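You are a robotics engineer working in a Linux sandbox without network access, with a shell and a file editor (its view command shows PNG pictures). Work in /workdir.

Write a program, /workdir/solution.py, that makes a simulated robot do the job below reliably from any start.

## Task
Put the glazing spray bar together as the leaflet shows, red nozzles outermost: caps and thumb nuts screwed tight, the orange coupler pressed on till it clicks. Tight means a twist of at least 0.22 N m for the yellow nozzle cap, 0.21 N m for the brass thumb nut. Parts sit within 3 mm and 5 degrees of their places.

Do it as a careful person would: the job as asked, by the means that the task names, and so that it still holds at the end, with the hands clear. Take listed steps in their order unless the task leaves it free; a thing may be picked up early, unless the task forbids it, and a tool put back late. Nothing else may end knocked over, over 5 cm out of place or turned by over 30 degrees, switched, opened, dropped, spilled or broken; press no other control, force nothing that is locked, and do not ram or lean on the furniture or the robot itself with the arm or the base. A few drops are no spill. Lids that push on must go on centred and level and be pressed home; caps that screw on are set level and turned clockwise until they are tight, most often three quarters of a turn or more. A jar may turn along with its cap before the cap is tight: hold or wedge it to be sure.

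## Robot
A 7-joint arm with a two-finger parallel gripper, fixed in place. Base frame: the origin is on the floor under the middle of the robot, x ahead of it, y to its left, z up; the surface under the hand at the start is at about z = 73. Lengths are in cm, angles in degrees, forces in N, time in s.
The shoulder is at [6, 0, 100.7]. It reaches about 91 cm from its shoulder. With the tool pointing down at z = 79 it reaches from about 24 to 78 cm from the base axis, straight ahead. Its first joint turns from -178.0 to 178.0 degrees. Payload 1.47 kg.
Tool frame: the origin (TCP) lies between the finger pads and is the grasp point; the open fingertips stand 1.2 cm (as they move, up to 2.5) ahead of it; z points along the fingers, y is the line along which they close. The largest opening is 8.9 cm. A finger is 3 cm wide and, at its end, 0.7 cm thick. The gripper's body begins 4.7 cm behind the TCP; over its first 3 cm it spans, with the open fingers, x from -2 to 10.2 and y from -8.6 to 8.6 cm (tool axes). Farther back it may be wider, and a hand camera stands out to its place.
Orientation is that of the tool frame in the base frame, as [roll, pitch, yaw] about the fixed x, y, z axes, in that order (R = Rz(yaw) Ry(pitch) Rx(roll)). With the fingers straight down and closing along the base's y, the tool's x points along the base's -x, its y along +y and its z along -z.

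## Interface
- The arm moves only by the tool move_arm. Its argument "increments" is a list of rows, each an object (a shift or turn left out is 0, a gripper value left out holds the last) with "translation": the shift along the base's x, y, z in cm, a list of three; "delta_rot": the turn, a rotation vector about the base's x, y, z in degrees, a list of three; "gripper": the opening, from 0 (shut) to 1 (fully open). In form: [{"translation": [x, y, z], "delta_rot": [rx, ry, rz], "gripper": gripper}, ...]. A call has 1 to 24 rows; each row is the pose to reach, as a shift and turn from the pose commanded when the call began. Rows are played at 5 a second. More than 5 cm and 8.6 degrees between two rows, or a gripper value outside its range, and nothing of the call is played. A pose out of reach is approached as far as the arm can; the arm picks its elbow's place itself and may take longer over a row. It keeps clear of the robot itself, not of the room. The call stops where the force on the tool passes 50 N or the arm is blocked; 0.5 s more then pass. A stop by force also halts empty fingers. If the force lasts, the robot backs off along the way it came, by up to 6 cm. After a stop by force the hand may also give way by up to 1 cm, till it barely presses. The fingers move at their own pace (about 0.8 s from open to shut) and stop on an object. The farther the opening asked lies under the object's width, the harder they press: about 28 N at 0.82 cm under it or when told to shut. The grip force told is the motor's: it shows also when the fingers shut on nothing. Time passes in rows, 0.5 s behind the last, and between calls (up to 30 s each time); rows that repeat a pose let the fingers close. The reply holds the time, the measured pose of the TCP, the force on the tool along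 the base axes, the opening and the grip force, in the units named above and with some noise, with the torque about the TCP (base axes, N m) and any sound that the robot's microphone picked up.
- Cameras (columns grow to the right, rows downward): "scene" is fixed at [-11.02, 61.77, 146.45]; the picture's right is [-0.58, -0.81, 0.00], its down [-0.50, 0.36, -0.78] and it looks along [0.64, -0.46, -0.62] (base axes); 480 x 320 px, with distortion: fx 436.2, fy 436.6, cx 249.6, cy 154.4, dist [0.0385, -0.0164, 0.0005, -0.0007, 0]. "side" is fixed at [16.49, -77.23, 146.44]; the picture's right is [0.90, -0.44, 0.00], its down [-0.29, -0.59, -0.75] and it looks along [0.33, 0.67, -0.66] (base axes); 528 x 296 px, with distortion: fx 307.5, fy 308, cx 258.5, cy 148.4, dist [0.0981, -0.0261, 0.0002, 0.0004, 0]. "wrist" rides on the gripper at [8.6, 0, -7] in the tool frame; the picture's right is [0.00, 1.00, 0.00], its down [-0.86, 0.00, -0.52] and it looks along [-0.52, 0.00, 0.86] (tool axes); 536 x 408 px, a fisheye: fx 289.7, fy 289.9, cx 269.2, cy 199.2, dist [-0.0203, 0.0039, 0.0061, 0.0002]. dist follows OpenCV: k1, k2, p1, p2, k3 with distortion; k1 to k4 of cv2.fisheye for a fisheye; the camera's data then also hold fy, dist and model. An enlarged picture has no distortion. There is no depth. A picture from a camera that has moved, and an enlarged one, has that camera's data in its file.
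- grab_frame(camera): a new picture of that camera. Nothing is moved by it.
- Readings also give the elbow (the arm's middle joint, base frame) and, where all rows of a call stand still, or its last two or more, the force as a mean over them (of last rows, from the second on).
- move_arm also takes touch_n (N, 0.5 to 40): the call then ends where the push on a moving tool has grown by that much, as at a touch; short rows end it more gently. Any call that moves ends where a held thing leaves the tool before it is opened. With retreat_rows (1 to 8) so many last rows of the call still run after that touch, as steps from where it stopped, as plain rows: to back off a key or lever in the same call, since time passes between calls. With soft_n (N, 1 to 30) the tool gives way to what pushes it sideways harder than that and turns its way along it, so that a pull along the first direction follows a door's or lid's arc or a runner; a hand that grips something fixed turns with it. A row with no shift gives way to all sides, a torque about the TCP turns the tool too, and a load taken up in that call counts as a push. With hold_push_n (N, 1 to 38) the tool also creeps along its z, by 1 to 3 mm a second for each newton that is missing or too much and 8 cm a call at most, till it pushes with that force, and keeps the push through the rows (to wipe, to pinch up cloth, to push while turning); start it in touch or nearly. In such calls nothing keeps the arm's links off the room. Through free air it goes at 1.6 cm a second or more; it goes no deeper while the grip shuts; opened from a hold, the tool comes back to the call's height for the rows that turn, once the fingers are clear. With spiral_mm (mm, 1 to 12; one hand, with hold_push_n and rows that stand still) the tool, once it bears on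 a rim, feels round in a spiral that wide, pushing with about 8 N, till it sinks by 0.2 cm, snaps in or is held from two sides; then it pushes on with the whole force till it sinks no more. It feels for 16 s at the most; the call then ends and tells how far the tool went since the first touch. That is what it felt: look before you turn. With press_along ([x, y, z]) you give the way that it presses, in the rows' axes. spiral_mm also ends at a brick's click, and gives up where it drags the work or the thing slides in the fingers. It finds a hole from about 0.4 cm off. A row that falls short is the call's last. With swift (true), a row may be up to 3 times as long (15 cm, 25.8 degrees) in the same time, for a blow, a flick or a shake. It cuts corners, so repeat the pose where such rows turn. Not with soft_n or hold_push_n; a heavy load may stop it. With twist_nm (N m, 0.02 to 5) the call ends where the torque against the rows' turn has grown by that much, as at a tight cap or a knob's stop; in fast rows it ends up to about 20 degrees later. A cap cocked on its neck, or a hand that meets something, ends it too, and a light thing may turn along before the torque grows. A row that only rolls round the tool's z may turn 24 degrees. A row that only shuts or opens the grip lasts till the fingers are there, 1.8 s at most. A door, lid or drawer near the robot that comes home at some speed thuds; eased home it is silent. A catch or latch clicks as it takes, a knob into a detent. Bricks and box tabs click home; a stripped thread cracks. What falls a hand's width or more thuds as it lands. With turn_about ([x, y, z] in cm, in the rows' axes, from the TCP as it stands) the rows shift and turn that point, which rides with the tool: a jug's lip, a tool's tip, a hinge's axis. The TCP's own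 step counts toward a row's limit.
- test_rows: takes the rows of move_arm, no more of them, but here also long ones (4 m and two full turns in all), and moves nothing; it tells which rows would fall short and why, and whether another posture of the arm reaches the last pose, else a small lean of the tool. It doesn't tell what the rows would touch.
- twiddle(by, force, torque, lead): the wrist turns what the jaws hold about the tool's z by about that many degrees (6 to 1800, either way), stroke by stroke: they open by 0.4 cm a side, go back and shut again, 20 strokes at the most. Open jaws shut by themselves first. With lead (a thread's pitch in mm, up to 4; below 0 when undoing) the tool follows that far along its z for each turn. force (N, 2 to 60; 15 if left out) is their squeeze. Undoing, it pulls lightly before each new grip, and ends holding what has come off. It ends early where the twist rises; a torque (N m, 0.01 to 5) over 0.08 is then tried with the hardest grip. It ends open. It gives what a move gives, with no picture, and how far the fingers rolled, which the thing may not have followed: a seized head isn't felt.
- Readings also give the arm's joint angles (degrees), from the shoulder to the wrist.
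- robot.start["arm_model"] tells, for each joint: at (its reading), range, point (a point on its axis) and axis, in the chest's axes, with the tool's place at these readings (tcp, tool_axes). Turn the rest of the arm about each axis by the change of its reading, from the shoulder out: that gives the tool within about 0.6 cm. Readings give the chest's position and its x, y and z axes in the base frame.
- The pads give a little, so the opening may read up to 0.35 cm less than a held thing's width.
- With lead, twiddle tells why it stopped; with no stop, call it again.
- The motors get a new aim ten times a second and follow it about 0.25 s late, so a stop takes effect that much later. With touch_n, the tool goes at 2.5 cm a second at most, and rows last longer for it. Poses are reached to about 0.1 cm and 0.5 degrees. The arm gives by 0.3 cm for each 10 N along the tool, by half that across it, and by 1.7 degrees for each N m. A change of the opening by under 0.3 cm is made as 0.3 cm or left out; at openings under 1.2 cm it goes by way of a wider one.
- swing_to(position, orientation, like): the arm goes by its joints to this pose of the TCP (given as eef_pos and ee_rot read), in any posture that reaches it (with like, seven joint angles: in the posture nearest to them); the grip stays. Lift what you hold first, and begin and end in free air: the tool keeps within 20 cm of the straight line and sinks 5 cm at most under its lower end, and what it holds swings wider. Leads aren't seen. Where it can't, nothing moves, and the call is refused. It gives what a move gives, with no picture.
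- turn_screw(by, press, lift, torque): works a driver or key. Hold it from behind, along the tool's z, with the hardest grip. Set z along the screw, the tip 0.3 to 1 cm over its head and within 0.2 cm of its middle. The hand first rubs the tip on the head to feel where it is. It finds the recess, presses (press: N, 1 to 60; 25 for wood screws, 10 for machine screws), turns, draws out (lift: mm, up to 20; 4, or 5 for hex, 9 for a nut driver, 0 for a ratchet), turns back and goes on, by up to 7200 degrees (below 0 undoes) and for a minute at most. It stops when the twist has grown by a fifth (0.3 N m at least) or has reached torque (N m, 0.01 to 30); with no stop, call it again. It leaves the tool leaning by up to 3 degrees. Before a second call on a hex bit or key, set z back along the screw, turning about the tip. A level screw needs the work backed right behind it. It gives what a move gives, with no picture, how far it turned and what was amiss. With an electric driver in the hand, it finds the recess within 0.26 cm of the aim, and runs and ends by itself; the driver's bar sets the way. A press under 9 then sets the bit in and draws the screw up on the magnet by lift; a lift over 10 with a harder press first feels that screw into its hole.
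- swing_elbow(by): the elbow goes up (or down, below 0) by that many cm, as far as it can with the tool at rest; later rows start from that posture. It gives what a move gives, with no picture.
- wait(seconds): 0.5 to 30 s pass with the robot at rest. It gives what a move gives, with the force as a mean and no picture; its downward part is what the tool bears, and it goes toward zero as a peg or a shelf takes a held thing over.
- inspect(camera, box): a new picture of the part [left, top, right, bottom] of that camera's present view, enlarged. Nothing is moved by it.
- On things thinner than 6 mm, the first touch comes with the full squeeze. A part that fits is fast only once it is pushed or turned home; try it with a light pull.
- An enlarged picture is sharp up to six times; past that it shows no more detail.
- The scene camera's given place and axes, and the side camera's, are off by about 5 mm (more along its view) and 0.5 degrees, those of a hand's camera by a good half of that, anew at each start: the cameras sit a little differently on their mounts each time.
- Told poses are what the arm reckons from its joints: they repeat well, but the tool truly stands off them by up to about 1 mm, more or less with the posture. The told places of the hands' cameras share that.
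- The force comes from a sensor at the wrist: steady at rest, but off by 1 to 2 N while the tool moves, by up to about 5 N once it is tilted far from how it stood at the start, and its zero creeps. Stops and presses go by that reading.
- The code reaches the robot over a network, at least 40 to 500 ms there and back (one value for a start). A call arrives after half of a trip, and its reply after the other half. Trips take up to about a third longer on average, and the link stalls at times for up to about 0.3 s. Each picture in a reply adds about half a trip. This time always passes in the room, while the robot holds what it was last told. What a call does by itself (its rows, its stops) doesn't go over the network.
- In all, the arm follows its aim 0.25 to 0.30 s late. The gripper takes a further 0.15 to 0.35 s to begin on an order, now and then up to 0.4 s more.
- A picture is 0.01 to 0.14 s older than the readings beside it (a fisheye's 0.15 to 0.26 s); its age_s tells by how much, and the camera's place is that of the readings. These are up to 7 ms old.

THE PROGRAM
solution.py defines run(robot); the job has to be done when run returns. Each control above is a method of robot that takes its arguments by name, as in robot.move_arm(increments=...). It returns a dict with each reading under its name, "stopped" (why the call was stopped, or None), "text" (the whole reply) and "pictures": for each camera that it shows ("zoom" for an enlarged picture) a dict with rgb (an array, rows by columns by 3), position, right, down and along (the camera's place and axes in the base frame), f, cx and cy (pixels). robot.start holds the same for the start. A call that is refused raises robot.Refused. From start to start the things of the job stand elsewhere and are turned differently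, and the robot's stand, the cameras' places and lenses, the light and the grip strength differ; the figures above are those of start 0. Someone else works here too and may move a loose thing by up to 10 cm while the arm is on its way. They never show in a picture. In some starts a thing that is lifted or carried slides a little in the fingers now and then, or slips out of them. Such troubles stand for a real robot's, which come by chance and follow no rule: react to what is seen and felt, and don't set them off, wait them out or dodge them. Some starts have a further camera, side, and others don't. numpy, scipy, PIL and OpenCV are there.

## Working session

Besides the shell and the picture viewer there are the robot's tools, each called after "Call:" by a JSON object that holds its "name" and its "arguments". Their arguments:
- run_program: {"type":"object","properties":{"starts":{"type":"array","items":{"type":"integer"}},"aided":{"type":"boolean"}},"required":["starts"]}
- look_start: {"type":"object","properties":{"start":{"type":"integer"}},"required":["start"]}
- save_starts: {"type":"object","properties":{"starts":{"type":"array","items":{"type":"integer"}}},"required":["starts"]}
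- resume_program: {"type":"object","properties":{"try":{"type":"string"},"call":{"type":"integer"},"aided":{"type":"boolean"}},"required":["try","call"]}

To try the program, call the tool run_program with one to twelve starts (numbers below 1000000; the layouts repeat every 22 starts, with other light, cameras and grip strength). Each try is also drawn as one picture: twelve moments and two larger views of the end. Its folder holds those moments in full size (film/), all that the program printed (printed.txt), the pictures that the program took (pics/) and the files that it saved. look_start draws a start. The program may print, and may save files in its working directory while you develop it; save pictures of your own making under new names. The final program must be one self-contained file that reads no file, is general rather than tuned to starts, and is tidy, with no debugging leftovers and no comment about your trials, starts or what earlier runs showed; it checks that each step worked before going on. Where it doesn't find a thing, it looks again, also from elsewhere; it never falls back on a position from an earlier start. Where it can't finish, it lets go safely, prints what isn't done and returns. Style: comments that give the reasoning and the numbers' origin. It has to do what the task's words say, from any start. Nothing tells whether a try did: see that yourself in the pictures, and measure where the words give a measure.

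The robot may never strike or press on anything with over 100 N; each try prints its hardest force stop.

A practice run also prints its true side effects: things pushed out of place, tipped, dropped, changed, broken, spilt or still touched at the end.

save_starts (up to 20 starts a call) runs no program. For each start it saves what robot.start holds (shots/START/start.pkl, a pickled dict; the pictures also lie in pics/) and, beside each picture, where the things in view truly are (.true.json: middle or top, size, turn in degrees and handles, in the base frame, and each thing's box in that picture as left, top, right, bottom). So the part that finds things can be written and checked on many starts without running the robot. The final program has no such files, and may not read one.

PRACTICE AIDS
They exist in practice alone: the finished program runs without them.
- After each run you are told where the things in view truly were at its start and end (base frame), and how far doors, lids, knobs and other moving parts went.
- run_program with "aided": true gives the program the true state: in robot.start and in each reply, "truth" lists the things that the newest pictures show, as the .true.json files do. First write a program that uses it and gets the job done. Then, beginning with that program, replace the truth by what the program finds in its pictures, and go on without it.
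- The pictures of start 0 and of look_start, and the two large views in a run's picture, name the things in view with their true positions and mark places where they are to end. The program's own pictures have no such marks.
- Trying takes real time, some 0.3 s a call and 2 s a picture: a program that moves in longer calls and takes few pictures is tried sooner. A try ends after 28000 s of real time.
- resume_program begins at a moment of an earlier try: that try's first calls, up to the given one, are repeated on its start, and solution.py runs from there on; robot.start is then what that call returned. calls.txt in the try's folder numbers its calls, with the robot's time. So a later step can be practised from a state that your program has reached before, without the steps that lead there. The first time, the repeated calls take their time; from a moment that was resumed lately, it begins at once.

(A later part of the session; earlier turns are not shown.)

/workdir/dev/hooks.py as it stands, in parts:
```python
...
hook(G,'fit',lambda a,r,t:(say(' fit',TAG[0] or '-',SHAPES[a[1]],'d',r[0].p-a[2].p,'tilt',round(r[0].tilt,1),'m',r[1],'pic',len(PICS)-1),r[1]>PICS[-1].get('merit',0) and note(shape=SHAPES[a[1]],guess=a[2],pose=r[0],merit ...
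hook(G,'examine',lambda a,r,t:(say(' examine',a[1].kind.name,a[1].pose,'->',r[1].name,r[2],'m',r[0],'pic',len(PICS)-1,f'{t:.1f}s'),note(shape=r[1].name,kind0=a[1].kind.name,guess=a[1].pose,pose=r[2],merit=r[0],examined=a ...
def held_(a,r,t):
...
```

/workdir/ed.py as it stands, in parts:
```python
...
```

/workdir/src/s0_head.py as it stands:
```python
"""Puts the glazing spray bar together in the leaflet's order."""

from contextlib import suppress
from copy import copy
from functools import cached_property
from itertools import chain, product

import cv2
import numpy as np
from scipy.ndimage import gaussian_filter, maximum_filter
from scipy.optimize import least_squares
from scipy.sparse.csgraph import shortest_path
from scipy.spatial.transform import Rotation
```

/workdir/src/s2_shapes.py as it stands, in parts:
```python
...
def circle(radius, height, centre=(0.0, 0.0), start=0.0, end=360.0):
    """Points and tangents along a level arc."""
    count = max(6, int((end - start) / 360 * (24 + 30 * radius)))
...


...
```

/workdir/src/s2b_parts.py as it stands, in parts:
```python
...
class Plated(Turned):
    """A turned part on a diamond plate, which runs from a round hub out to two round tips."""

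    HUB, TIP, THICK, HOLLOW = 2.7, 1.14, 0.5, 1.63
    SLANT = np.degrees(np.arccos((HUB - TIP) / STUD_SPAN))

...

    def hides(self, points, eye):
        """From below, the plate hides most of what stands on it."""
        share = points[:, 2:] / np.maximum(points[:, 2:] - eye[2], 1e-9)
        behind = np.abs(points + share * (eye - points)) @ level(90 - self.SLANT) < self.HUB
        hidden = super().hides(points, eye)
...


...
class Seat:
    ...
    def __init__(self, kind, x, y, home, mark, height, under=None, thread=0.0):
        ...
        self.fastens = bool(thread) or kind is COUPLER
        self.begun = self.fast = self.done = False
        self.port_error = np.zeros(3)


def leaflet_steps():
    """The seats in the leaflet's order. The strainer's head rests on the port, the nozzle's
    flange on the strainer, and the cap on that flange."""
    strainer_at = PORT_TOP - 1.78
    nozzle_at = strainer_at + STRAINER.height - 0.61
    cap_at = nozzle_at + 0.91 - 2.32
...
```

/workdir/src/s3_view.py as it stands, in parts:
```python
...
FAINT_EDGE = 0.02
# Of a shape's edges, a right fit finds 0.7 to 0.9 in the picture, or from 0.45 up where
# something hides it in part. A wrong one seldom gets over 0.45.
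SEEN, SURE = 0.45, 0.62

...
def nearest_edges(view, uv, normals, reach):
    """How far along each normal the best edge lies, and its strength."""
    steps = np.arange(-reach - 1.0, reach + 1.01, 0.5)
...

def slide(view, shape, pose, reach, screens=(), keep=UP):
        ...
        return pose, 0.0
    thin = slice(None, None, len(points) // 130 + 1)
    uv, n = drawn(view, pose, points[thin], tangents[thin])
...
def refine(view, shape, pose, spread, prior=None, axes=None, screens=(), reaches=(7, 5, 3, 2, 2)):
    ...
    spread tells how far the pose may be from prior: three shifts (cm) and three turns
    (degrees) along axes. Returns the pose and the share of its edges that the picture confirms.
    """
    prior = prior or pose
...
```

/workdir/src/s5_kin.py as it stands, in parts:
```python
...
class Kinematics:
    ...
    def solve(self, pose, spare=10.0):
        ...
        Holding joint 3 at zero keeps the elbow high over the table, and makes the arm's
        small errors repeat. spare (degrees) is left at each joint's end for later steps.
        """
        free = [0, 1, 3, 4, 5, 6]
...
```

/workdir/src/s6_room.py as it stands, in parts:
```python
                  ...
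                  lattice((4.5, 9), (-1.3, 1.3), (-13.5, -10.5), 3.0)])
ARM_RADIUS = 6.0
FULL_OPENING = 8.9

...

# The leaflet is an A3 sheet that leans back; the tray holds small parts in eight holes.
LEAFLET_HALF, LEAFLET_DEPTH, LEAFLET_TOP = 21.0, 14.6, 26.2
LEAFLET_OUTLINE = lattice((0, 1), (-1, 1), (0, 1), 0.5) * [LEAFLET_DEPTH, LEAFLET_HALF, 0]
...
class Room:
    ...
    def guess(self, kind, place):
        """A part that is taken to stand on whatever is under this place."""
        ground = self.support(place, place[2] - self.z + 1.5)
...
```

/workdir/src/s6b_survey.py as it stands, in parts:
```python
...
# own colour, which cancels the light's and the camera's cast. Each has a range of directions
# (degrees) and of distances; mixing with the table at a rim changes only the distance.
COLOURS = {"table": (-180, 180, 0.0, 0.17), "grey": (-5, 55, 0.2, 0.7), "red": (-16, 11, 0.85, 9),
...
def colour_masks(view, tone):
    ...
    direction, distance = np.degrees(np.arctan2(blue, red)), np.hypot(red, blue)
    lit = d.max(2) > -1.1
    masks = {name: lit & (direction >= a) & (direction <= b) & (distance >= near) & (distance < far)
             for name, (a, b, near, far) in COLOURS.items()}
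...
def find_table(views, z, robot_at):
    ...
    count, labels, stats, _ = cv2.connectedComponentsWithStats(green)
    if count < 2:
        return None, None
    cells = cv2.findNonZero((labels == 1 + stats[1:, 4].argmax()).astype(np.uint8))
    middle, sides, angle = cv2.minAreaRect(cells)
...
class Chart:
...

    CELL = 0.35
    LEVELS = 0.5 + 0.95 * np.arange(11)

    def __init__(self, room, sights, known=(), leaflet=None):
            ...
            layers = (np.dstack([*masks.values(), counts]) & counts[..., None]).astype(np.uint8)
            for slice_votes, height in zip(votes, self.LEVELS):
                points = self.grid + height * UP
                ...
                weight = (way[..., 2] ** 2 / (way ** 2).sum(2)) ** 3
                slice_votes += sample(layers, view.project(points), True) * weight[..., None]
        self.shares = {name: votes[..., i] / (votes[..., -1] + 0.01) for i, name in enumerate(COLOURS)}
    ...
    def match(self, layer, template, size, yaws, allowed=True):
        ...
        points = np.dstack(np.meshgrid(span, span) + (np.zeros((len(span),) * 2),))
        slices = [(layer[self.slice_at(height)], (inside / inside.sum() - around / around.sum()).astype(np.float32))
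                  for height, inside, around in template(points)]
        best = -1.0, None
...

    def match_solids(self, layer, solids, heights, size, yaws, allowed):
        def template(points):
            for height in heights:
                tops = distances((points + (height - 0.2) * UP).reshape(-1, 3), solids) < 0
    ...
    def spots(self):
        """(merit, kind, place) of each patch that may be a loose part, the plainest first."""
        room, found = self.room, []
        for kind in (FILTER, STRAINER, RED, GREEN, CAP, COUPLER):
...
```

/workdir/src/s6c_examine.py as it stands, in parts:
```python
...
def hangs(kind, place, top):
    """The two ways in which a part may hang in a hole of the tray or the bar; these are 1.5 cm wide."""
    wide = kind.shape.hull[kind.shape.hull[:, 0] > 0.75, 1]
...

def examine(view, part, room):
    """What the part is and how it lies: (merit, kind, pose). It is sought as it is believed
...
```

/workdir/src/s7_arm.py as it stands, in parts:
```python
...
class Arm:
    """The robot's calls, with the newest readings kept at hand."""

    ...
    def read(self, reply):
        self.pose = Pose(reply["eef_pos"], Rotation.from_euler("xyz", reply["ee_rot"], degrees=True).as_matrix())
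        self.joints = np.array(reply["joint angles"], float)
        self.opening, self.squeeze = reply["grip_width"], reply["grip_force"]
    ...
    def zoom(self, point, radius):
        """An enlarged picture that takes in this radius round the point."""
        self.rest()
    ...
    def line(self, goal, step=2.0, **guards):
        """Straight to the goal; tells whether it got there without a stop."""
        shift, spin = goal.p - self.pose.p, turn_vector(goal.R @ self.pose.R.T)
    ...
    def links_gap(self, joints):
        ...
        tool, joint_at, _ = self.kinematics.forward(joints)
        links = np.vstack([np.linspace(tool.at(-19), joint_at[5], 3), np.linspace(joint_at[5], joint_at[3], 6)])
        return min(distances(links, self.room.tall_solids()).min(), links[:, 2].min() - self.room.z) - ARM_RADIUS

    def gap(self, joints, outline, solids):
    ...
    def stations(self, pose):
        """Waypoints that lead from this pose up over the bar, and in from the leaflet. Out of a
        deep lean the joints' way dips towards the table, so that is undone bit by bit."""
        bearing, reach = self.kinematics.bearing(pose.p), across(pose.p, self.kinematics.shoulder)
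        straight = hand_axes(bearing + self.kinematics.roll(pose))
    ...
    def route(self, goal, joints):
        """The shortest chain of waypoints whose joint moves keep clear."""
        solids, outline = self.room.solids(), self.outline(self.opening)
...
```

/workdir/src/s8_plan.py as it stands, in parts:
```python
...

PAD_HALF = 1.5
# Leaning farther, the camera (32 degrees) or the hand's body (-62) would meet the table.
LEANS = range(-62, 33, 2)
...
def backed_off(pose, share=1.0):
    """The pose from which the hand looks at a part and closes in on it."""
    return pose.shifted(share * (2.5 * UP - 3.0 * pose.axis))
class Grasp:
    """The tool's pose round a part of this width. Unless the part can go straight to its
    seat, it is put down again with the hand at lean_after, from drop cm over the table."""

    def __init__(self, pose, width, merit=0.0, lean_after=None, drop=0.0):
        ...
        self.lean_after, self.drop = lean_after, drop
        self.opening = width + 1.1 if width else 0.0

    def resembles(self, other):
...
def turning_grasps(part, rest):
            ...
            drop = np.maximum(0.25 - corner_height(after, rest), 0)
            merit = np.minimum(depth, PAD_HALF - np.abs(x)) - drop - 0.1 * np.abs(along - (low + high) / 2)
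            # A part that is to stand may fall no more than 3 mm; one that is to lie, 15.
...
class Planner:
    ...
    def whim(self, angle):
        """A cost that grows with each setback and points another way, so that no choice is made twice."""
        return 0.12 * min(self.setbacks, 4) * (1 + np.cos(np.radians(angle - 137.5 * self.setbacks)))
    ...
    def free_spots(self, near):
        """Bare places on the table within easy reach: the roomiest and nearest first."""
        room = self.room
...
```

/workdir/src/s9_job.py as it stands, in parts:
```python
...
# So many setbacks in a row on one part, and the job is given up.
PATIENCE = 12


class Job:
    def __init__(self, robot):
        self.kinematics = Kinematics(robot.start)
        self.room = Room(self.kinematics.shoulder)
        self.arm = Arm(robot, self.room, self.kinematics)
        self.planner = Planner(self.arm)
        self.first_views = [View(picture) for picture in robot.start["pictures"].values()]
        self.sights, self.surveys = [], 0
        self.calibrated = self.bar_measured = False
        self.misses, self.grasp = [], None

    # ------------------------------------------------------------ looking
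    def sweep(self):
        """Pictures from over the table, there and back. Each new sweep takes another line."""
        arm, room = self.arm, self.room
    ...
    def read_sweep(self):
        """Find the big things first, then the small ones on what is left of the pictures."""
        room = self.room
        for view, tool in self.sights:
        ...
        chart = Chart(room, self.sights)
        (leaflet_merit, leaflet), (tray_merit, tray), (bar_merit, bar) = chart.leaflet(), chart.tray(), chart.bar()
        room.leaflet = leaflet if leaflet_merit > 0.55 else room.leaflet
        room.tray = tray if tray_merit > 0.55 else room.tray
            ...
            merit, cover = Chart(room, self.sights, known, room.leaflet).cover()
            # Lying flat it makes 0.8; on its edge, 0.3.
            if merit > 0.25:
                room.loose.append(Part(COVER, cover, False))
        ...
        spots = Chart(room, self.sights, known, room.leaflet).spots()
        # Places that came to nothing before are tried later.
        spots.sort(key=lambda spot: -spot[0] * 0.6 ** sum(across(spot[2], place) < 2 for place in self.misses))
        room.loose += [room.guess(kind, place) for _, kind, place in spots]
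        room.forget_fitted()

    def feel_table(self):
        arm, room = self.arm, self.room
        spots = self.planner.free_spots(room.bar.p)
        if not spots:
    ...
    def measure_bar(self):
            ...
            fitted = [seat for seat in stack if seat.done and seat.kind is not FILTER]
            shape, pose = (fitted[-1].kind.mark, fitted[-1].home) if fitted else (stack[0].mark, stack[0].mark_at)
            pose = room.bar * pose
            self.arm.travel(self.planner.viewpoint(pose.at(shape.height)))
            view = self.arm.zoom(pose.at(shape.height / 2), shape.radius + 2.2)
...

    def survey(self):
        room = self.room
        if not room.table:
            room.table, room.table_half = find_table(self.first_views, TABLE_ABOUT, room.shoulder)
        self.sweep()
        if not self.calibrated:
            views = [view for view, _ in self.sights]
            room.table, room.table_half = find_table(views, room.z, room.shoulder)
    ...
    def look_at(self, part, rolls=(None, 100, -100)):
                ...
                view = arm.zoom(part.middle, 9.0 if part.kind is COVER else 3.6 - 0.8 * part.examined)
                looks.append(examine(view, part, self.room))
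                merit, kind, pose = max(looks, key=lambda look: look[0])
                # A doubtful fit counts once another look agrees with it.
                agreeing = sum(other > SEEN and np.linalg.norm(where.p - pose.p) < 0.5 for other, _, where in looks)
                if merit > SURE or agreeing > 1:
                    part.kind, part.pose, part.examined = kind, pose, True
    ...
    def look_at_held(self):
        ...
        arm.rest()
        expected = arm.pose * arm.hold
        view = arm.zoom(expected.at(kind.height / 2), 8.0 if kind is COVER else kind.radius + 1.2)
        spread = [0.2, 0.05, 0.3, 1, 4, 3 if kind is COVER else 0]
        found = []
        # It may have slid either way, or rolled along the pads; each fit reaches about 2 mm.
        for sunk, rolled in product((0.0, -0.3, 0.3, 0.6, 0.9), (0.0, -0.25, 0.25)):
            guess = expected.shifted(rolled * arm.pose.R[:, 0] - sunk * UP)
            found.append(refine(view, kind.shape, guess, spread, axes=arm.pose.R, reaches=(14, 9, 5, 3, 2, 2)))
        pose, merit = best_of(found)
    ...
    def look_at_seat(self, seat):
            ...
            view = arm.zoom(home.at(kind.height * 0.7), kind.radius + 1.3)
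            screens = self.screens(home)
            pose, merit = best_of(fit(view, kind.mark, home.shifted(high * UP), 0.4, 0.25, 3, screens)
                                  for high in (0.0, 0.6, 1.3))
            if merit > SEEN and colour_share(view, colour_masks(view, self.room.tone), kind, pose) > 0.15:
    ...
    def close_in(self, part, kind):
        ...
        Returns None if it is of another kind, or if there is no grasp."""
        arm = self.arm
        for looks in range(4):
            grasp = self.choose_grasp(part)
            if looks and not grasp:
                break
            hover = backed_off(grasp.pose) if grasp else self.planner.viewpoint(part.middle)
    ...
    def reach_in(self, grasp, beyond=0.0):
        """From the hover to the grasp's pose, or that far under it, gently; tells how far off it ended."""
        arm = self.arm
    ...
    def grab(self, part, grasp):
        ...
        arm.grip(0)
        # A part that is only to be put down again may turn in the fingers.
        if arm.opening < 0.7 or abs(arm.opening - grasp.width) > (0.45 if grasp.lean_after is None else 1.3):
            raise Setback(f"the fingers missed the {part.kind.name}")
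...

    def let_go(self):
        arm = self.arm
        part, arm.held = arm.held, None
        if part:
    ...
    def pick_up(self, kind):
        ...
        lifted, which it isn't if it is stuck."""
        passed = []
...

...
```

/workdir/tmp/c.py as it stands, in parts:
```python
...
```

```bash
cd /workdir && cat > tmp/p.py <<'E'
from ed import *
edit('src/s0_head.py','''"""Puts the glazing spray bar together in the leaflet's order."""''','''"""Puts the glazing spray bar together in the leaflet's order.

Filter, strainers, nozzles (red, green, green, red), caps, cover, thumb nuts, coupler.

The hand camera charts the table by colour, and is then calibrated on the housing's seal ring.
Each part is measured close up by fitting its shape to the picture's edges; one that lies on
its side or out of upright reach is put down and taken anew. Over the seat, both the seat and
the held part are measured again, and the part goes in by feel. Threads are turned till the
wrist reads the twist, the coupler is pushed till it is heard, and a last look checks each part.
Whatever goes wrong, the hand is emptied and the table is looked over again.

Units are cm, degrees, N and N m; places are in the base frame unless a frame is named.
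"""''')

edit('src/s2_shapes.py','''    """Points and tangents along a level arc."""''','''    """Points and tangents along a level arc, 1 to 2 mm apart."""''',
'''    def hides(self, points, eye):
        way''','''    def hides(self, points, eye):
        """Which points have the part between them and the eye. The body is taken 0.2 mm thin,
        so that its own rims aren't hidden by it."""
        way''')

edit('src/s2b_parts.py','''    """A turned part on a diamond plate, which runs from a round hub out to two round tips."""
''','''    """A turned part on a diamond plate, which runs from a round hub out to two round tips.
    Each tip has a hole for a stud; the underside has a hollow for the filter."""
''','''    """The seats in the leaflet's order. The strainer's head rests on the port, the nozzle's
    flange on the strainer, and the cap on that flange."""''','''    """The seats in the leaflet's order. The strainer's head rests on the port, the nozzle's
    flange on the strainer, and the cap on that flange. The cover lies on the seal ring, and nuts
    and coupler on the cover. The heights follow from the sections above; the housing's depth
    and the threads' lengths are measured by touch."""''',
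'''        self.begun = self.fast = self.done = False
''','''        # A part has been brought here; it was felt or heard to go fast; it has passed its check.
        self.begun = self.fast = self.done = False
''')

edit('src/s3_view.py','''# Of a shape's edges, a right fit finds 0.7 to 0.9 in the picture, or from 0.45 up where
# something hides it in part. A wrong one seldom gets over 0.45.
''','''# A fit's merit is the share of the shape's edges that the picture confirms. Faint rims and glare
# cost a right fit a quarter of them, and a neighbour may hide another quarter. A wrong fit
# follows one side of a thing at best, which is under half.
''','''    """How far along each normal the best edge lies, and its strength."""''','''    """How far along each normal, within reach pixels, the best edge lies, and its strength."""''',
'''    thin = slice(None, None, len(points) // 130 + 1)''','''    # Some 130 points, and steps of 2.5 pixels, are enough for edges that are blurred this wide.
    thin = slice(None, None, len(points) // 130 + 1)''',
'''    (degrees) along axes. Returns the pose and the share of its edges that the picture confirms.
''','''    (degrees) along axes. In each round the edges are sought within the next of reaches (pixels).
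    Returns the pose and its merit.
''')

edit('src/s5_kin.py','''        small errors repeat. spare (degrees) is left at each joint's end for later steps.
''','''        small errors repeat. spare (degrees) is left at joint 7's end for later steps, and the
        elbow stays bent by 6 mm, the model's own error. A radian of turn counts as 20 cm,
        about the hand's length.
''')

edit('src/s6_room.py','''ARM_RADIUS = 6.0
''','''# The links are about 10 cm thick.
ARM_RADIUS = 6.0
''','''# The leaflet is an A3 sheet that leans back; the tray holds small parts in eight holes.''','''# The leaflet is an A3 sheet that leans back; the tray holds small parts in eight holes.
# Their sizes, and the bar's, are measured in pictures from several sides.''',
'''        """A part that is taken to stand on whatever is under this place."""''','''        """A part that is taken to stand on whatever is under this place. The chart's heights are
        good to 1.5 cm."""''')

edit('src/s6b_survey.py','''# (degrees) and of distances; mixing with the table at a rim changes only the distance.''','''# (degrees) and of distances; mixing with the table at a rim changes only the distance. The
# ranges meet half way between the materials' own colours.''',
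'''    lit = d.max(2) > -1.1
''','''    # What is three times darker than the table, as the black fingers are, has no colour to tell.
    lit = d.max(2) > -1.1
''','''    if count < 2:
        return None, None
''','''    if count < 2:
        raise Setback("the table wasn't found")
''','''    CELL = 0.35
''','''    # A cell is about 2.5 pixels of a picture from 40 cm; the slices reach over the finished bar.
    CELL = 0.35
''','''            for slice_votes, height in zip(votes, self.LEVELS):''','''            for i, height in enumerate(self.LEVELS):''','''                slice_votes += sample(''','''                votes[i] += sample(''',
'''        slices = [(layer[self.slice_at(height)], (inside / inside.sum() - around / around.sum()).astype(np.float32))
''','''        slices = [(layer[self.slice_at(height)], np.float32(inside / inside.sum() - around / around.sum()))
''','''    def match_solids(self, layer, solids, heights, size, yaws, allowed):
''','''    def match_solids(self, layer, solids, heights, size, yaws, allowed):
        """Match the solids' sections at these heights, each against a seam of 1.5 cm round it."""
''','''        """(merit, kind, place) of each patch that may be a loose part, the plainest first."""''','''        """(merit, kind, place) of each patch that may be a loose part, the plainest first.
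        The bar is set low, as a wrong patch costs only a close look."""'''.replace('The bar is set low','Little merit is asked'))

swap('src/s6c_examine.py','def examine(view, part, room):',None,'') if False else None
s=open('src/s6c_examine.py').read()
s=s[:s.index('def examine(view, part, room):')]+'''class CloseLook:
    """The search in one enlarged picture for what a loose part is and how it lies.
    A guess is (kind, pose); a finding is (pose, merit, kind)."""

    def __init__(self, view, part, room):
        self.view, self.part, self.room = view, part, room
        self.masks, self.big = colour_masks(view, room.tone), part.kind is COVER
        self.kinds = (CAP, NUT) if part.kind.colour == "yellow" else (part.kind,)
        # The many guesses are first tried where the part is some 50 pixels wide.
        self.small = view.shrunk(min(1.0, (9.0 if self.big else 20.0) / view.scale(part.middle)))
        # The cover's plate looks the same with the boss on its other side.
        self.faces = [Pose(np.zeros(3))] + self.big * [Pose(Plated.THICK * UP, turn([0, 180, 0]))]

    def edge_on(self, pose):
        """Seen within 17 degrees of that, the cover's plate would fit any straight edge."""
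        return self.big and abs(pose.axis @ unit(pose.p - self.view.camera.p)) < 0.3

    def settle(self, kind, guess, view, reaches, free):
        """Fit a guess. Unless it is free to lean, the part keeps about the tilt that was guessed."""
        raised = guess.p[2] > self.room.z + kind.foot_height(guess.tilt) + 0.4
        spread = [2, 2, 0.6 if raised else 0.15, 4, 4, 8 if 5 < guess.tilt < 175 else 0]
        if free:
            spread[3:], reaches = [12, 12, 12], (reaches[0] + 4, reaches[0] + 2) + reaches
        pose, merit = refine(view, kind.shape, guess, spread, reaches=reaches)
        if self.big and (self.edge_on(pose) or self.room.sunk_in(Part(kind, pose))):
            merit = 0.0
        # Shade and glare may take the colour from half of a part, but not from more.
        return pose, merit * min(1.0, 0.3 + 1.5 * colour_share(self.view, self.masks, kind, pose)), kind

    def best(self, guesses, tried, kept, free=False):
        """All guesses are slid onto the edges, so many are tried on the small picture, and so
        many are kept for the large one."""
        free, reach = free or self.big, 3.5 if self.big else 1.7
        slid = [(*slide(self.small, kind.shape, guess, reach), kind) for kind, guess in guesses]
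        slid.sort(key=lambda found: self.edge_on(found[0]) - found[1])
        coarse = [self.settle(kind, pose, self.small, (5, 5, 3, 3, 2) if free else (5, 3, 2), free)
                  for pose, _, kind in slid[:tried]]
        coarse.sort(key=lambda found: -found[1])
        return best_of(self.settle(kind, pose, self.view, (7, 5, 3, 2, 2), free)
                       for pose, _, kind in coarse[:kept])

    def at_rest(self, uv, tops):
        """The best of the ways in which the part lies by itself, on the table or on these tops."""
        view, z = self.view, self.room.z
        # The cover may have come down on other parts, or on the studs.
        grounds = tops | {z, max(tops) + 1.8 * self.big}
        guesses = [(kind, pose) for kind in self.kinds for ground in grounds
                   for pose in lies(kind, view, uv, ground, kind.rests)]
        if not self.big:
            holes = [(kind, pose) for kind in self.kinds for pose in hangs(kind, self.part.middle, max(tops))]
            return self.best(guesses + holes * int(max(tops) > z), 15, 5)
        # It is long enough to lean from the table onto the bar, or from the bar onto the flange.
        guesses += [(COVER, pose) for over in (1.5, 5.0)
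                    for pose in lies(COVER, view, uv, z + over, (20,), 60)]
        found = self.best(guesses, 42, 14)
        for _ in range(2):
            # Each fit takes it only some 10 degrees from its guess.
            leaning = [(COVER, found[0] * face * Pose(np.zeros(3), turn([x, y, 0])))
                       for face, x, y in product(self.faces, (-18, 0, 18), (-18, 0, 18))]
            found = best_of([found, self.best(leaning, 18, 8)])
        return found

    def finding(self):
        """The part is sought as it is believed to lie, then in its usual ways, then in any way."""
        view, part, room = self.view, self.part, self.room
        found = self.best([(kind, part.pose * face) for kind in self.kinds for face in self.faces], 2, 2)
        if found[1] > SURE + 0.1:
            return found
        uv = view.project(part.middle)
        # The bar is grey too, and would draw a grey patch aside.
        if part.kind.colour != "grey":
            uv = patch_middle(view, self.masks[part.kind.colour], part)
        tops = {room.z + room.support(part.middle + off * level(angle))
                for off in (0, 1) for angle in (0, 90, 180, 270)}
        usual = self.at_rest(uv, tops)
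        found = usual if usual[1] > found[1] + 0.03 else found
        if self.big or not 0.25 < found[1] < SURE:
            return found
        # It may lean on something, or be half sunk in a hole. Among so many guesses a wrong one
        # can do fairly well, so only a sure fit counts.
        guesses = [(kind, pose) for kind in self.kinds
                   for pose in lies(kind, view, uv, max(*tops, room.z + 0.5), range(10, 180, 20), 30)]
        other = self.best(guesses, len(guesses), 12, True)
        return other if other[1] > SURE else found
'''
open('src/s6c_examine.py','w').write(s)
edit('src/s6c_examine.py','''    """The two ways in which a part may hang in a hole of the tray or the bar; these are 1.5 cm wide."""''','''    """The two ways in which a part may hang in a hole of the tray or the bar (1.5 cm wide)."""''')
edit('src/s9_job.py','''                looks.append(examine(view, part, self.room))
                merit, kind, pose = max(looks, key=lambda look: look[0])
                # A doubtful fit counts once another look agrees with it.
                agreeing = sum(other > SEEN and np.linalg.norm(where.p - pose.p) < 0.5 for other, _, where in looks)
''','''                looks.append(CloseLook(view, part, self.room).finding())
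                pose, merit, kind = best_of(looks)
                # A doubtful fit counts once another look agrees with it within 5 mm.
                agreeing = sum(look[1] > SEEN and np.linalg.norm(look[0].p - pose.p) < 0.5 for look in looks)
''')
edit('dev/hooks.py','''hook(G,'examine',lambda a,r,t:(say(' examine',a[1].kind.name,a[1].pose,'->',r[1].name,r[2],'m',r[0],'pic',len(PICS)-1,f'{t:.1f}s'),note(shape=r[1].name,kind0=a[1].kind.name,guess=a[1].pose,pose=r[2],merit=r[0],examined=a[1].examined)))''',
'''hook(CloseLook,'finding',lambda a,r,t:(say(' examine',a[0].part.kind.name,a[0].part.pose,'->',r[2].name,r[0],'m',r[1],'pic',len(PICS)-1,f'{t:.1f}s'),note(shape=r[2].name,kind0=a[0].part.kind.name,guess=a[0].part.pose,pose=r[0],merit=r[1],examined=a[0].part.examined)))''')
open('dev/ex.py','a').write('''
def examine(v,part,room):
    q,m,k=CloseLook(v,part,room).finding(); return m,k,q
''')
E
python3 tmp/p.py && cat > tmp/same.py <<'E'
exec(open('/workdir/dev/ex.py').read())
KINDS={k.name:k for k in(FILTER,STRAINER,RED,GREEN,CAP,COVER,NUT,COUPLER)}
worst=0;n=0
for run in ('025_start72','025_start67'):
    D=load(run); room=roomof(D)
    for i,p in enumerate(D['pics']):
        if 'kind0' in p:
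            m,k,q=examine(viewof(D,i),Part(KINDS[p['kind0']],Pose(*p['guess']),p['examined']),room); n+=1
            d=np.linalg.norm(q.p-p['pose'][0])
            if abs(m-p['merit'])>0.005 or d>0.02 or k.name!=p['shape']: print(run,i,k.name,round(m,3),round(p['merit'],3),round(d,3))
print(n)
E
python3 tmp/same.py; python3 tmp/c.py 024/50:288 024/49:219 024/52:316
```

```text
51
024/50:288 [ 5.9 -7.2  0. ] -> [ 5.9 -6.7  2.5] 23 0.82 was 0.5 7.7
024/49:219 [ 3.4 -1.7  4.5] -> [ 4.2 -0.1  5.5] 21 0.86 was 0.54 7.2
024/52:316 [-0.  -5.1  6.1] -> [ 2.2 -4.8  7.4] 5 0.77 was 0.47 8.3
```

```bash
cd /workdir && cat > tmp/p.py <<'E'
from ed import *
edit('src/s7_arm.py','''        self.pose = Pose(reply["eef_pos"], Rotation.from_euler("xyz", reply["ee_rot"], degrees=True).as_matrix())
''','''        axes = Rotation.from_euler("xyz", reply["ee_rot"], degrees=True).as_matrix()
        self.pose = Pose(reply["eef_pos"], axes)
''','''    """The robot's calls, with the newest readings kept at hand."""''','''    """The robot's calls, with the newest readings kept at hand. held is the part in the fingers,
    hold its pose in the tool frame, and mount the hand camera's."""''',
'''        """An enlarged picture that takes in this radius round the point."""''','''        """An enlarged picture that takes in this radius round the point. A box under 84 pixels
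        wide would be enlarged over six times, which shows no more."""''',
'''        """Straight to the goal; tells whether it got there without a stop."""''','''        """Straight to the goal in rows of step cm and 6 degrees (8.6 are allowed), or longer ones
        where 24 aren't enough. Tells whether it got there without a stop."""''',
'''        links = np.vstack([np.linspace(tool.at(-19), joint_at[5], 3), np.linspace(joint_at[5], joint_at[3], 6)])
        return min(distances(links, self.room.tall_solids()).min(), links[:, 2].min() - self.room.z) - ARM_RADIUS
''','''        flange, wrist, elbow = tool.at(-19), joint_at[5], joint_at[3]
        links = np.vstack([np.linspace(flange, wrist, 3), np.linspace(wrist, elbow, 6)])
        gap = min(distances(links, self.room.tall_solids()).min(), links[:, 2].min() - self.room.z)
        return gap - ARM_RADIUS
''','''        deep lean the joints' way dips towards the table, so that is undone bit by bit."""''','''        deep lean the joints' way dips towards the table, so that is undone bit by bit.
        From 18 cm up a held part passes the bar, and at 36 the hand passes the leaflet."""''',
'''        """The shortest chain of waypoints whose joint moves keep clear."""''','''        """The shortest chain of waypoints whose joint moves keep 1.8 cm clear, or nearly as clear
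        as their own ends. A stop counts as 8 cm of way; moves are checked only once they are picked."""''')

edit('src/s8_plan.py','''PAD_HALF = 1.5
''','''# A finger is 3 cm wide.
PAD_HALF = 1.5
''','''    """The pose from which the hand looks at a part and closes in on it."""''','''    """The pose from which the hand looks at a part and closes in on it: 5.5 cm back, where the
    fingertips are over the tallest loose part."""''','''    seat, it is put down again with the hand at lean_after, from drop cm over the table."""''','''    seat, it is put down again with the hand at lean_after, from drop cm over the table.
    Width 0 stands for shut fingers. Merits count as cm of room round the hand."""''',
'''        self.opening = width + 1.1 if width else 0.0
''','''        # 5 mm a side covers the error of a close look, and leaves room for the neighbours.
        self.opening = width + 1.1 if width else 0.0
''','''            merit = np.minimum(depth, PAD_HALF - np.abs(x)) - drop''','''            # The deeper in the pad the better; the pad's corner keeps 2.5 mm over the table.
            merit = np.minimum(depth, PAD_HALF - np.abs(x)) - drop''',
'''        """A cost that grows with each setback and points another way, so that no choice is made twice."""''','''        """A cost that grows with each setback and then points another way, by the golden angle,
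        so that no choice is made twice."""''',
'''        """Bare places on the table within easy reach: the roomiest and nearest first."""''','''        """Bare places on the table, the roomiest and nearest first. From 38 to 62 cm off the first
        joint the hand can lean every way, and 9 cm from the edge nothing topples off."""''')

edit('src/s9_job.py','''        self.first_views = [View(picture) for picture in robot.start["pictures"].values()]
''','',
'''        self.misses, self.grasp = [], None
''','''        # Where a part was sought in vain, and the grasp that the held part was taken with.
        self.misses, self.grasp = [], None
''',
'''        """Pictures from over the table, there and back. Each new sweep takes another line."""''','''        """Pictures from over the table, there and back with the hand turned round, so that all is
        seen from two sides. Each new sweep takes another line."""''',
'''        """Find the big things first, then the small ones on what is left of the pictures."""''','''        """Find the big things first, then the small ones on what is left of the pictures.
        A perfect match has merit 1. The bar makes do with less, as parts stand close by it."""''',
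'''        (leaflet_merit, leaflet), (tray_merit, tray), (bar_merit, bar) = chart.leaflet(), chart.tray(), chart.bar()
''','''        leaflet_merit, leaflet = chart.leaflet()
        tray_merit, tray = chart.tray()
        bar_merit, bar = chart.bar()
''','''            # Lying flat it makes 0.8; on its edge, 0.3.
''','''            # On its edge it fills only a third of its flat outline.
''','''        # Places that came to nothing before are tried later.
        spots.sort(key=lambda spot: -spot[0] * 0.6 ** sum(across(spot[2], place) < 2 for place in self.misses))
''','''        # Places that came to nothing before are tried later.
        spots.sort(key=lambda spot: -spot[0] * 0.6 ** sum(across(spot[2], miss) < 2 for miss in self.misses))
''','''    def feel_table(self):
''','''    def feel_table(self):
        """Touch a bare place, with 2 N, just over what the force reading is off by in a move."""
''','''            shape, pose = (fitted[-1].kind.mark, fitted[-1].home) if fitted else (stack[0].mark, stack[0].mark_at)
            pose = room.bar * pose
''','''            shape = fitted[-1].kind.mark if fitted else stack[0].mark
            pose = room.bar * (fitted[-1].home if fitted else stack[0].mark_at)
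''','''    def survey(self):
        room = self.room
        if not room.table:
            room.table, room.table_half = find_table(self.first_views, TABLE_ABOUT, room.shoulder)
''','''    def survey(self):
        """Find out afresh where everything is."""
        room, robot = self.room, self.arm.robot
        if not room.table:
            views = [View(robot.grab_frame(camera=name)["pictures"][name]) for name in robot.start["pictures"]]
            room.table, room.table_half = find_table(views, TABLE_ABOUT, room.shoulder)
''','''        expected = arm.pose * arm.hold
        view = arm.zoom(expected.at(kind.height / 2), 8.0 if kind is COVER else kind.radius + 1.2)
        spread = [0.2, 0.05, 0.3, 1, 4, 3 if kind is COVER else 0]
        found = []
''','''        expected = arm.pose * arm.hold
        view = arm.zoom(expected.at(kind.height / 2), 8.0 if kind is COVER else kind.radius + 1.2)
        # The pads fix it along the tool's y, and let it turn mainly about that line.
        spread = [0.2, 0.05, 0.3, 1, 4, 3 if kind is COVER else 0]
        found, reaches = [], (14, 9, 5, 3, 2, 2)
''','''axes=arm.pose.R, reaches=(14, 9, 5, 3, 2, 2)))''','''axes=arm.pose.R, reaches=reaches))''',
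'''            screens = self.screens(home)
''','''            screens = self.screens(home)
            # It may be home, on the start of its thread, or on the rim.
''','''        """From the hover to the grasp's pose, or that far under it, gently; tells how far off it ended."""''','''        """From the hover to the grasp's pose, or that far under it; tells how far off it ended.
        A touch of 3 N, well over the reading's error, ends it before anything is shoved."""''',
'''        # A part that is only to be put down again may turn in the fingers.
''','''        # The pads give by up to 3.5 mm. A part that is only to be put down again may also turn.
''','''    def let_go(self):
''','''    def let_go(self):
        """Open by 5 mm a side and back away; returns the part that was held, where it is now."""
''','''        lifted, which it isn't if it is stuck."""
        passed = []
''','''        lifted, which it isn't if it is stuck. Standing a part up takes three grasps at most, and
        there are up to six parts that look alike."""
        passed = []
''','''        mark, merit = fit(view, seat.mark, expected, 0.45, rise=0.1, screens=self.screens(expected))
''','''        # The bar is known to 2 mm, and the parts on it have as much play.
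        mark, merit = fit(view, seat.mark, expected, 0.45, rise=0.1, screens=self.screens(expected))
''','''        """Bring the part down onto its seat. If it meets a rim, feel round for the way in."""''','''        """Bring the part down onto its seat, from 5 mm over the rim. If it meets that, try eight
        places 1.4 mm round about, which is as far as the chamfers lead it."""''',
'''        for _ in range(2):
            if across((arm.pose * arm.hold).p, home.p) < 0.05''','''        # The arm lands within 1 mm; the narrowest fits have half of that.
        for _ in range(2):
            if across((arm.pose * arm.hold).p, home.p) < 0.05''',
'''        Returns how far it turned."""
        arm, kind, turned''','''        Returns how far it turned. A free thread takes 0.04 N m, and a tight one rises by up to
        0.2 a degree; so strokes end at 0.14, and the rest is done in small steps."""
        arm, kind, turned''',
'''    def fit_part(self, seat):
''','''    def fit_part(self, seat):
        """Fetch this seat's part, put it in, make it fast and check it."""
''','''        """Whatever a setback left behind: end with the hand empty and over everything low."""''','''        """Whatever a setback left behind: end with the hand empty and over everything low.
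        The finished bar is 12.3 cm high, and the fingertips are 2.5 under the TCP."""''',
'''        for _ in range(80):
            if not self.room.next_seat''','''        for _ in range(MOST_GOES):
            if not self.room.next_seat''',
'''PATIENCE = 12
''','''PATIENCE = 12
# Some five goes for each of the 17 parts, in case they keep undoing one another.
MOST_GOES = 80
''','''        arm = self.arm
        with suppress(Setback, arm.robot.Refused):
            self.clear_hand()
        arm.line(arm.pose.shifted(6 * UP), touch_n=6)
''','''        """Leave the hand empty and clear of everything."""
        arm = self.arm
        with suppress(Setback, arm.robot.Refused):
            self.clear_hand()
        with suppress(Setback, arm.robot.Refused):
            if arm.held:
                # There is no way to a free place, so the part is set down on what is under it.
                arm.line(arm.pose.shifted((self.room.z - arm.pose.p[2]) * UP), 0.5, touch_n=3)
                self.let_go()
            arm.line(arm.pose.shifted(6 * UP), touch_n=6)
''','''    job.work()
    job.withdraw()
    undone = [seat.kind.name for seat in job.room.seats if not seat.done]
    print("Not done: " + ", ".join(undone) + "." if undone else "The spray bar is put together.")
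''','''    try:
        job.work()
    finally:
        job.withdraw()
        undone = [seat.kind.name for seat in job.room.seats if not seat.done]
        print("Not done: " + ", ".join(undone) + "." if undone else "The spray bar is put together.")
''','''class Job:
''','''class Job:
    """The steps of the job. Each raises Setback where its own check fails."""

''')
E
python3 tmp/p.py && python3 dev/lint.py src_bak8 | grep -v -E 'self\.big|big|found|guesses|settle|slid|coarse|tops|uv|kinds|usual|other' | head -70
```

```text
unused []
long [(1268, 111), (1511, 115), (1755, 111), (1972, 111)] 2227
--- 
+++ 
-        return (None, None)
-            for slice_votes, height in zip(votes, self.LEVELS):
+            for i, height in enumerate(self.LEVELS):
-                slice_votes += sample(layers, view.project(points), True) * weight[..., None]
+                votes[i] += sample(layers, view.project(points), True) * weight[..., None]
-        slices = [(layer[self.slice_at(height)], (inside / inside.sum() - around / around.sum()).astype(np.float32)) for height, inside, around in template(points)]
+        slices = [(layer[self.slice_at(height)], np.float32(inside / inside.sum() - around / around.sum())) for height, inside, around in template(points)]
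-def examine(view, part, room):
-
-    def edge_on(pose):
-
-        raised = guess.p[2] > room.z + kind.foot_height(guess.tilt) + 0.4
+class CloseLook:
+
+    def __init__(self, view, part, room):
+        self.view, self.part, self.room = (view, part, room)
+
+    def edge_on(self, pose):
+
+        raised = guess.p[2] > self.room.z + kind.foot_height(guess.tilt) + 0.4
-        pose, merit = refine(picture, kind.shape, guess, spread, reaches=reaches)
+        pose, merit = refine(view, kind.shape, guess, spread, reaches=reaches)
-        return (merit * min(1.0, 0.3 + 1.5 * colour_share(view, masks, kind, pose)), kind, pose)
-
+        return (pose, merit * min(1.0, 0.3 + 1.5 * colour_share(self.view, self.masks, kind, pose)), kind)
+
+
+        view, z = (self.view, self.room.z)
+        for _ in range(2):
-    if part.kind.colour != 'grey':
+
+    def finding(self):
+        view, part, room = (self.view, self.part, self.room)
+        if part.kind.colour != 'grey':
-        self.pose = Pose(reply['eef_pos'], Rotation.from_euler('xyz', reply['ee_rot'], degrees=True).as_matrix())
+        axes = Rotation.from_euler('xyz', reply['ee_rot'], degrees=True).as_matrix()
+        self.pose = Pose(reply['eef_pos'], axes)
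-        links = np.vstack([np.linspace(tool.at(-19), joint_at[5], 3), np.linspace(joint_at[5], joint_at[3], 6)])
-        return min(distances(links, self.room.tall_solids()).min(), links[:, 2].min() - self.room.z) - ARM_RADIUS
+        flange, wrist, elbow = (tool.at(-19), joint_at[5], joint_at[3])
+        links = np.vstack([np.linspace(flange, wrist, 3), np.linspace(wrist, elbow, 6)])
+        gap = min(distances(links, self.room.tall_solids()).min(), links[:, 2].min() - self.room.z)
+        return gap - ARM_RADIUS
+MOST_GOES = 80
-        self.first_views = [View(picture) for picture in robot.start['pictures'].values()]
-        (leaflet_merit, leaflet), (tray_merit, tray), (bar_merit, bar) = (chart.leaflet(), chart.tray(), chart.bar())
+        leaflet_merit, leaflet = chart.leaflet()
+        tray_merit, tray = chart.tray()
+        bar_merit, bar = chart.bar()
-        spots.sort(key=lambda spot: -spot[0] * 0.6 ** sum((across(spot[2], place) < 2 for place in self.misses)))
+        spots.sort(key=lambda spot: -spot[0] * 0.6 ** sum((across(spot[2], miss) < 2 for miss in self.misses)))
-            shape, pose = (fitted[-1].kind.mark, fitted[-1].home) if fitted else (stack[0].mark, stack[0].mark_at)
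-            pose = room.bar * pose
+            shape = fitted[-1].kind.mark if fitted else stack[0].mark
+            pose = room.bar * (fitted[-1].home if fitted else stack[0].mark_at)
-        room = self.room
+        room, robot = (self.room, self.arm.robot)
-            room.table, room.table_half = find_table(self.first_views, TABLE_ABOUT, room.shoulder)
+            views = [View(robot.grab_frame(camera=name)['pictures'][name]) for name in robot.start['pictures']]
+            room.table, room.table_half = find_table(views, TABLE_ABOUT, room.shoulder)
-                looks.append(examine(view, part, self.room))
-                merit, kind, pose = max(looks, key=lambda look: look[0])
+                looks.append(CloseLook(view, part, self.room).finding())
+                pose, merit, kind = best_of(looks)
+                agreeing = sum((look[1] > SEEN and np.linalg.norm(look[0].p - pose.p) < 0.5 for look in looks))
-        for _ in range(80):
```

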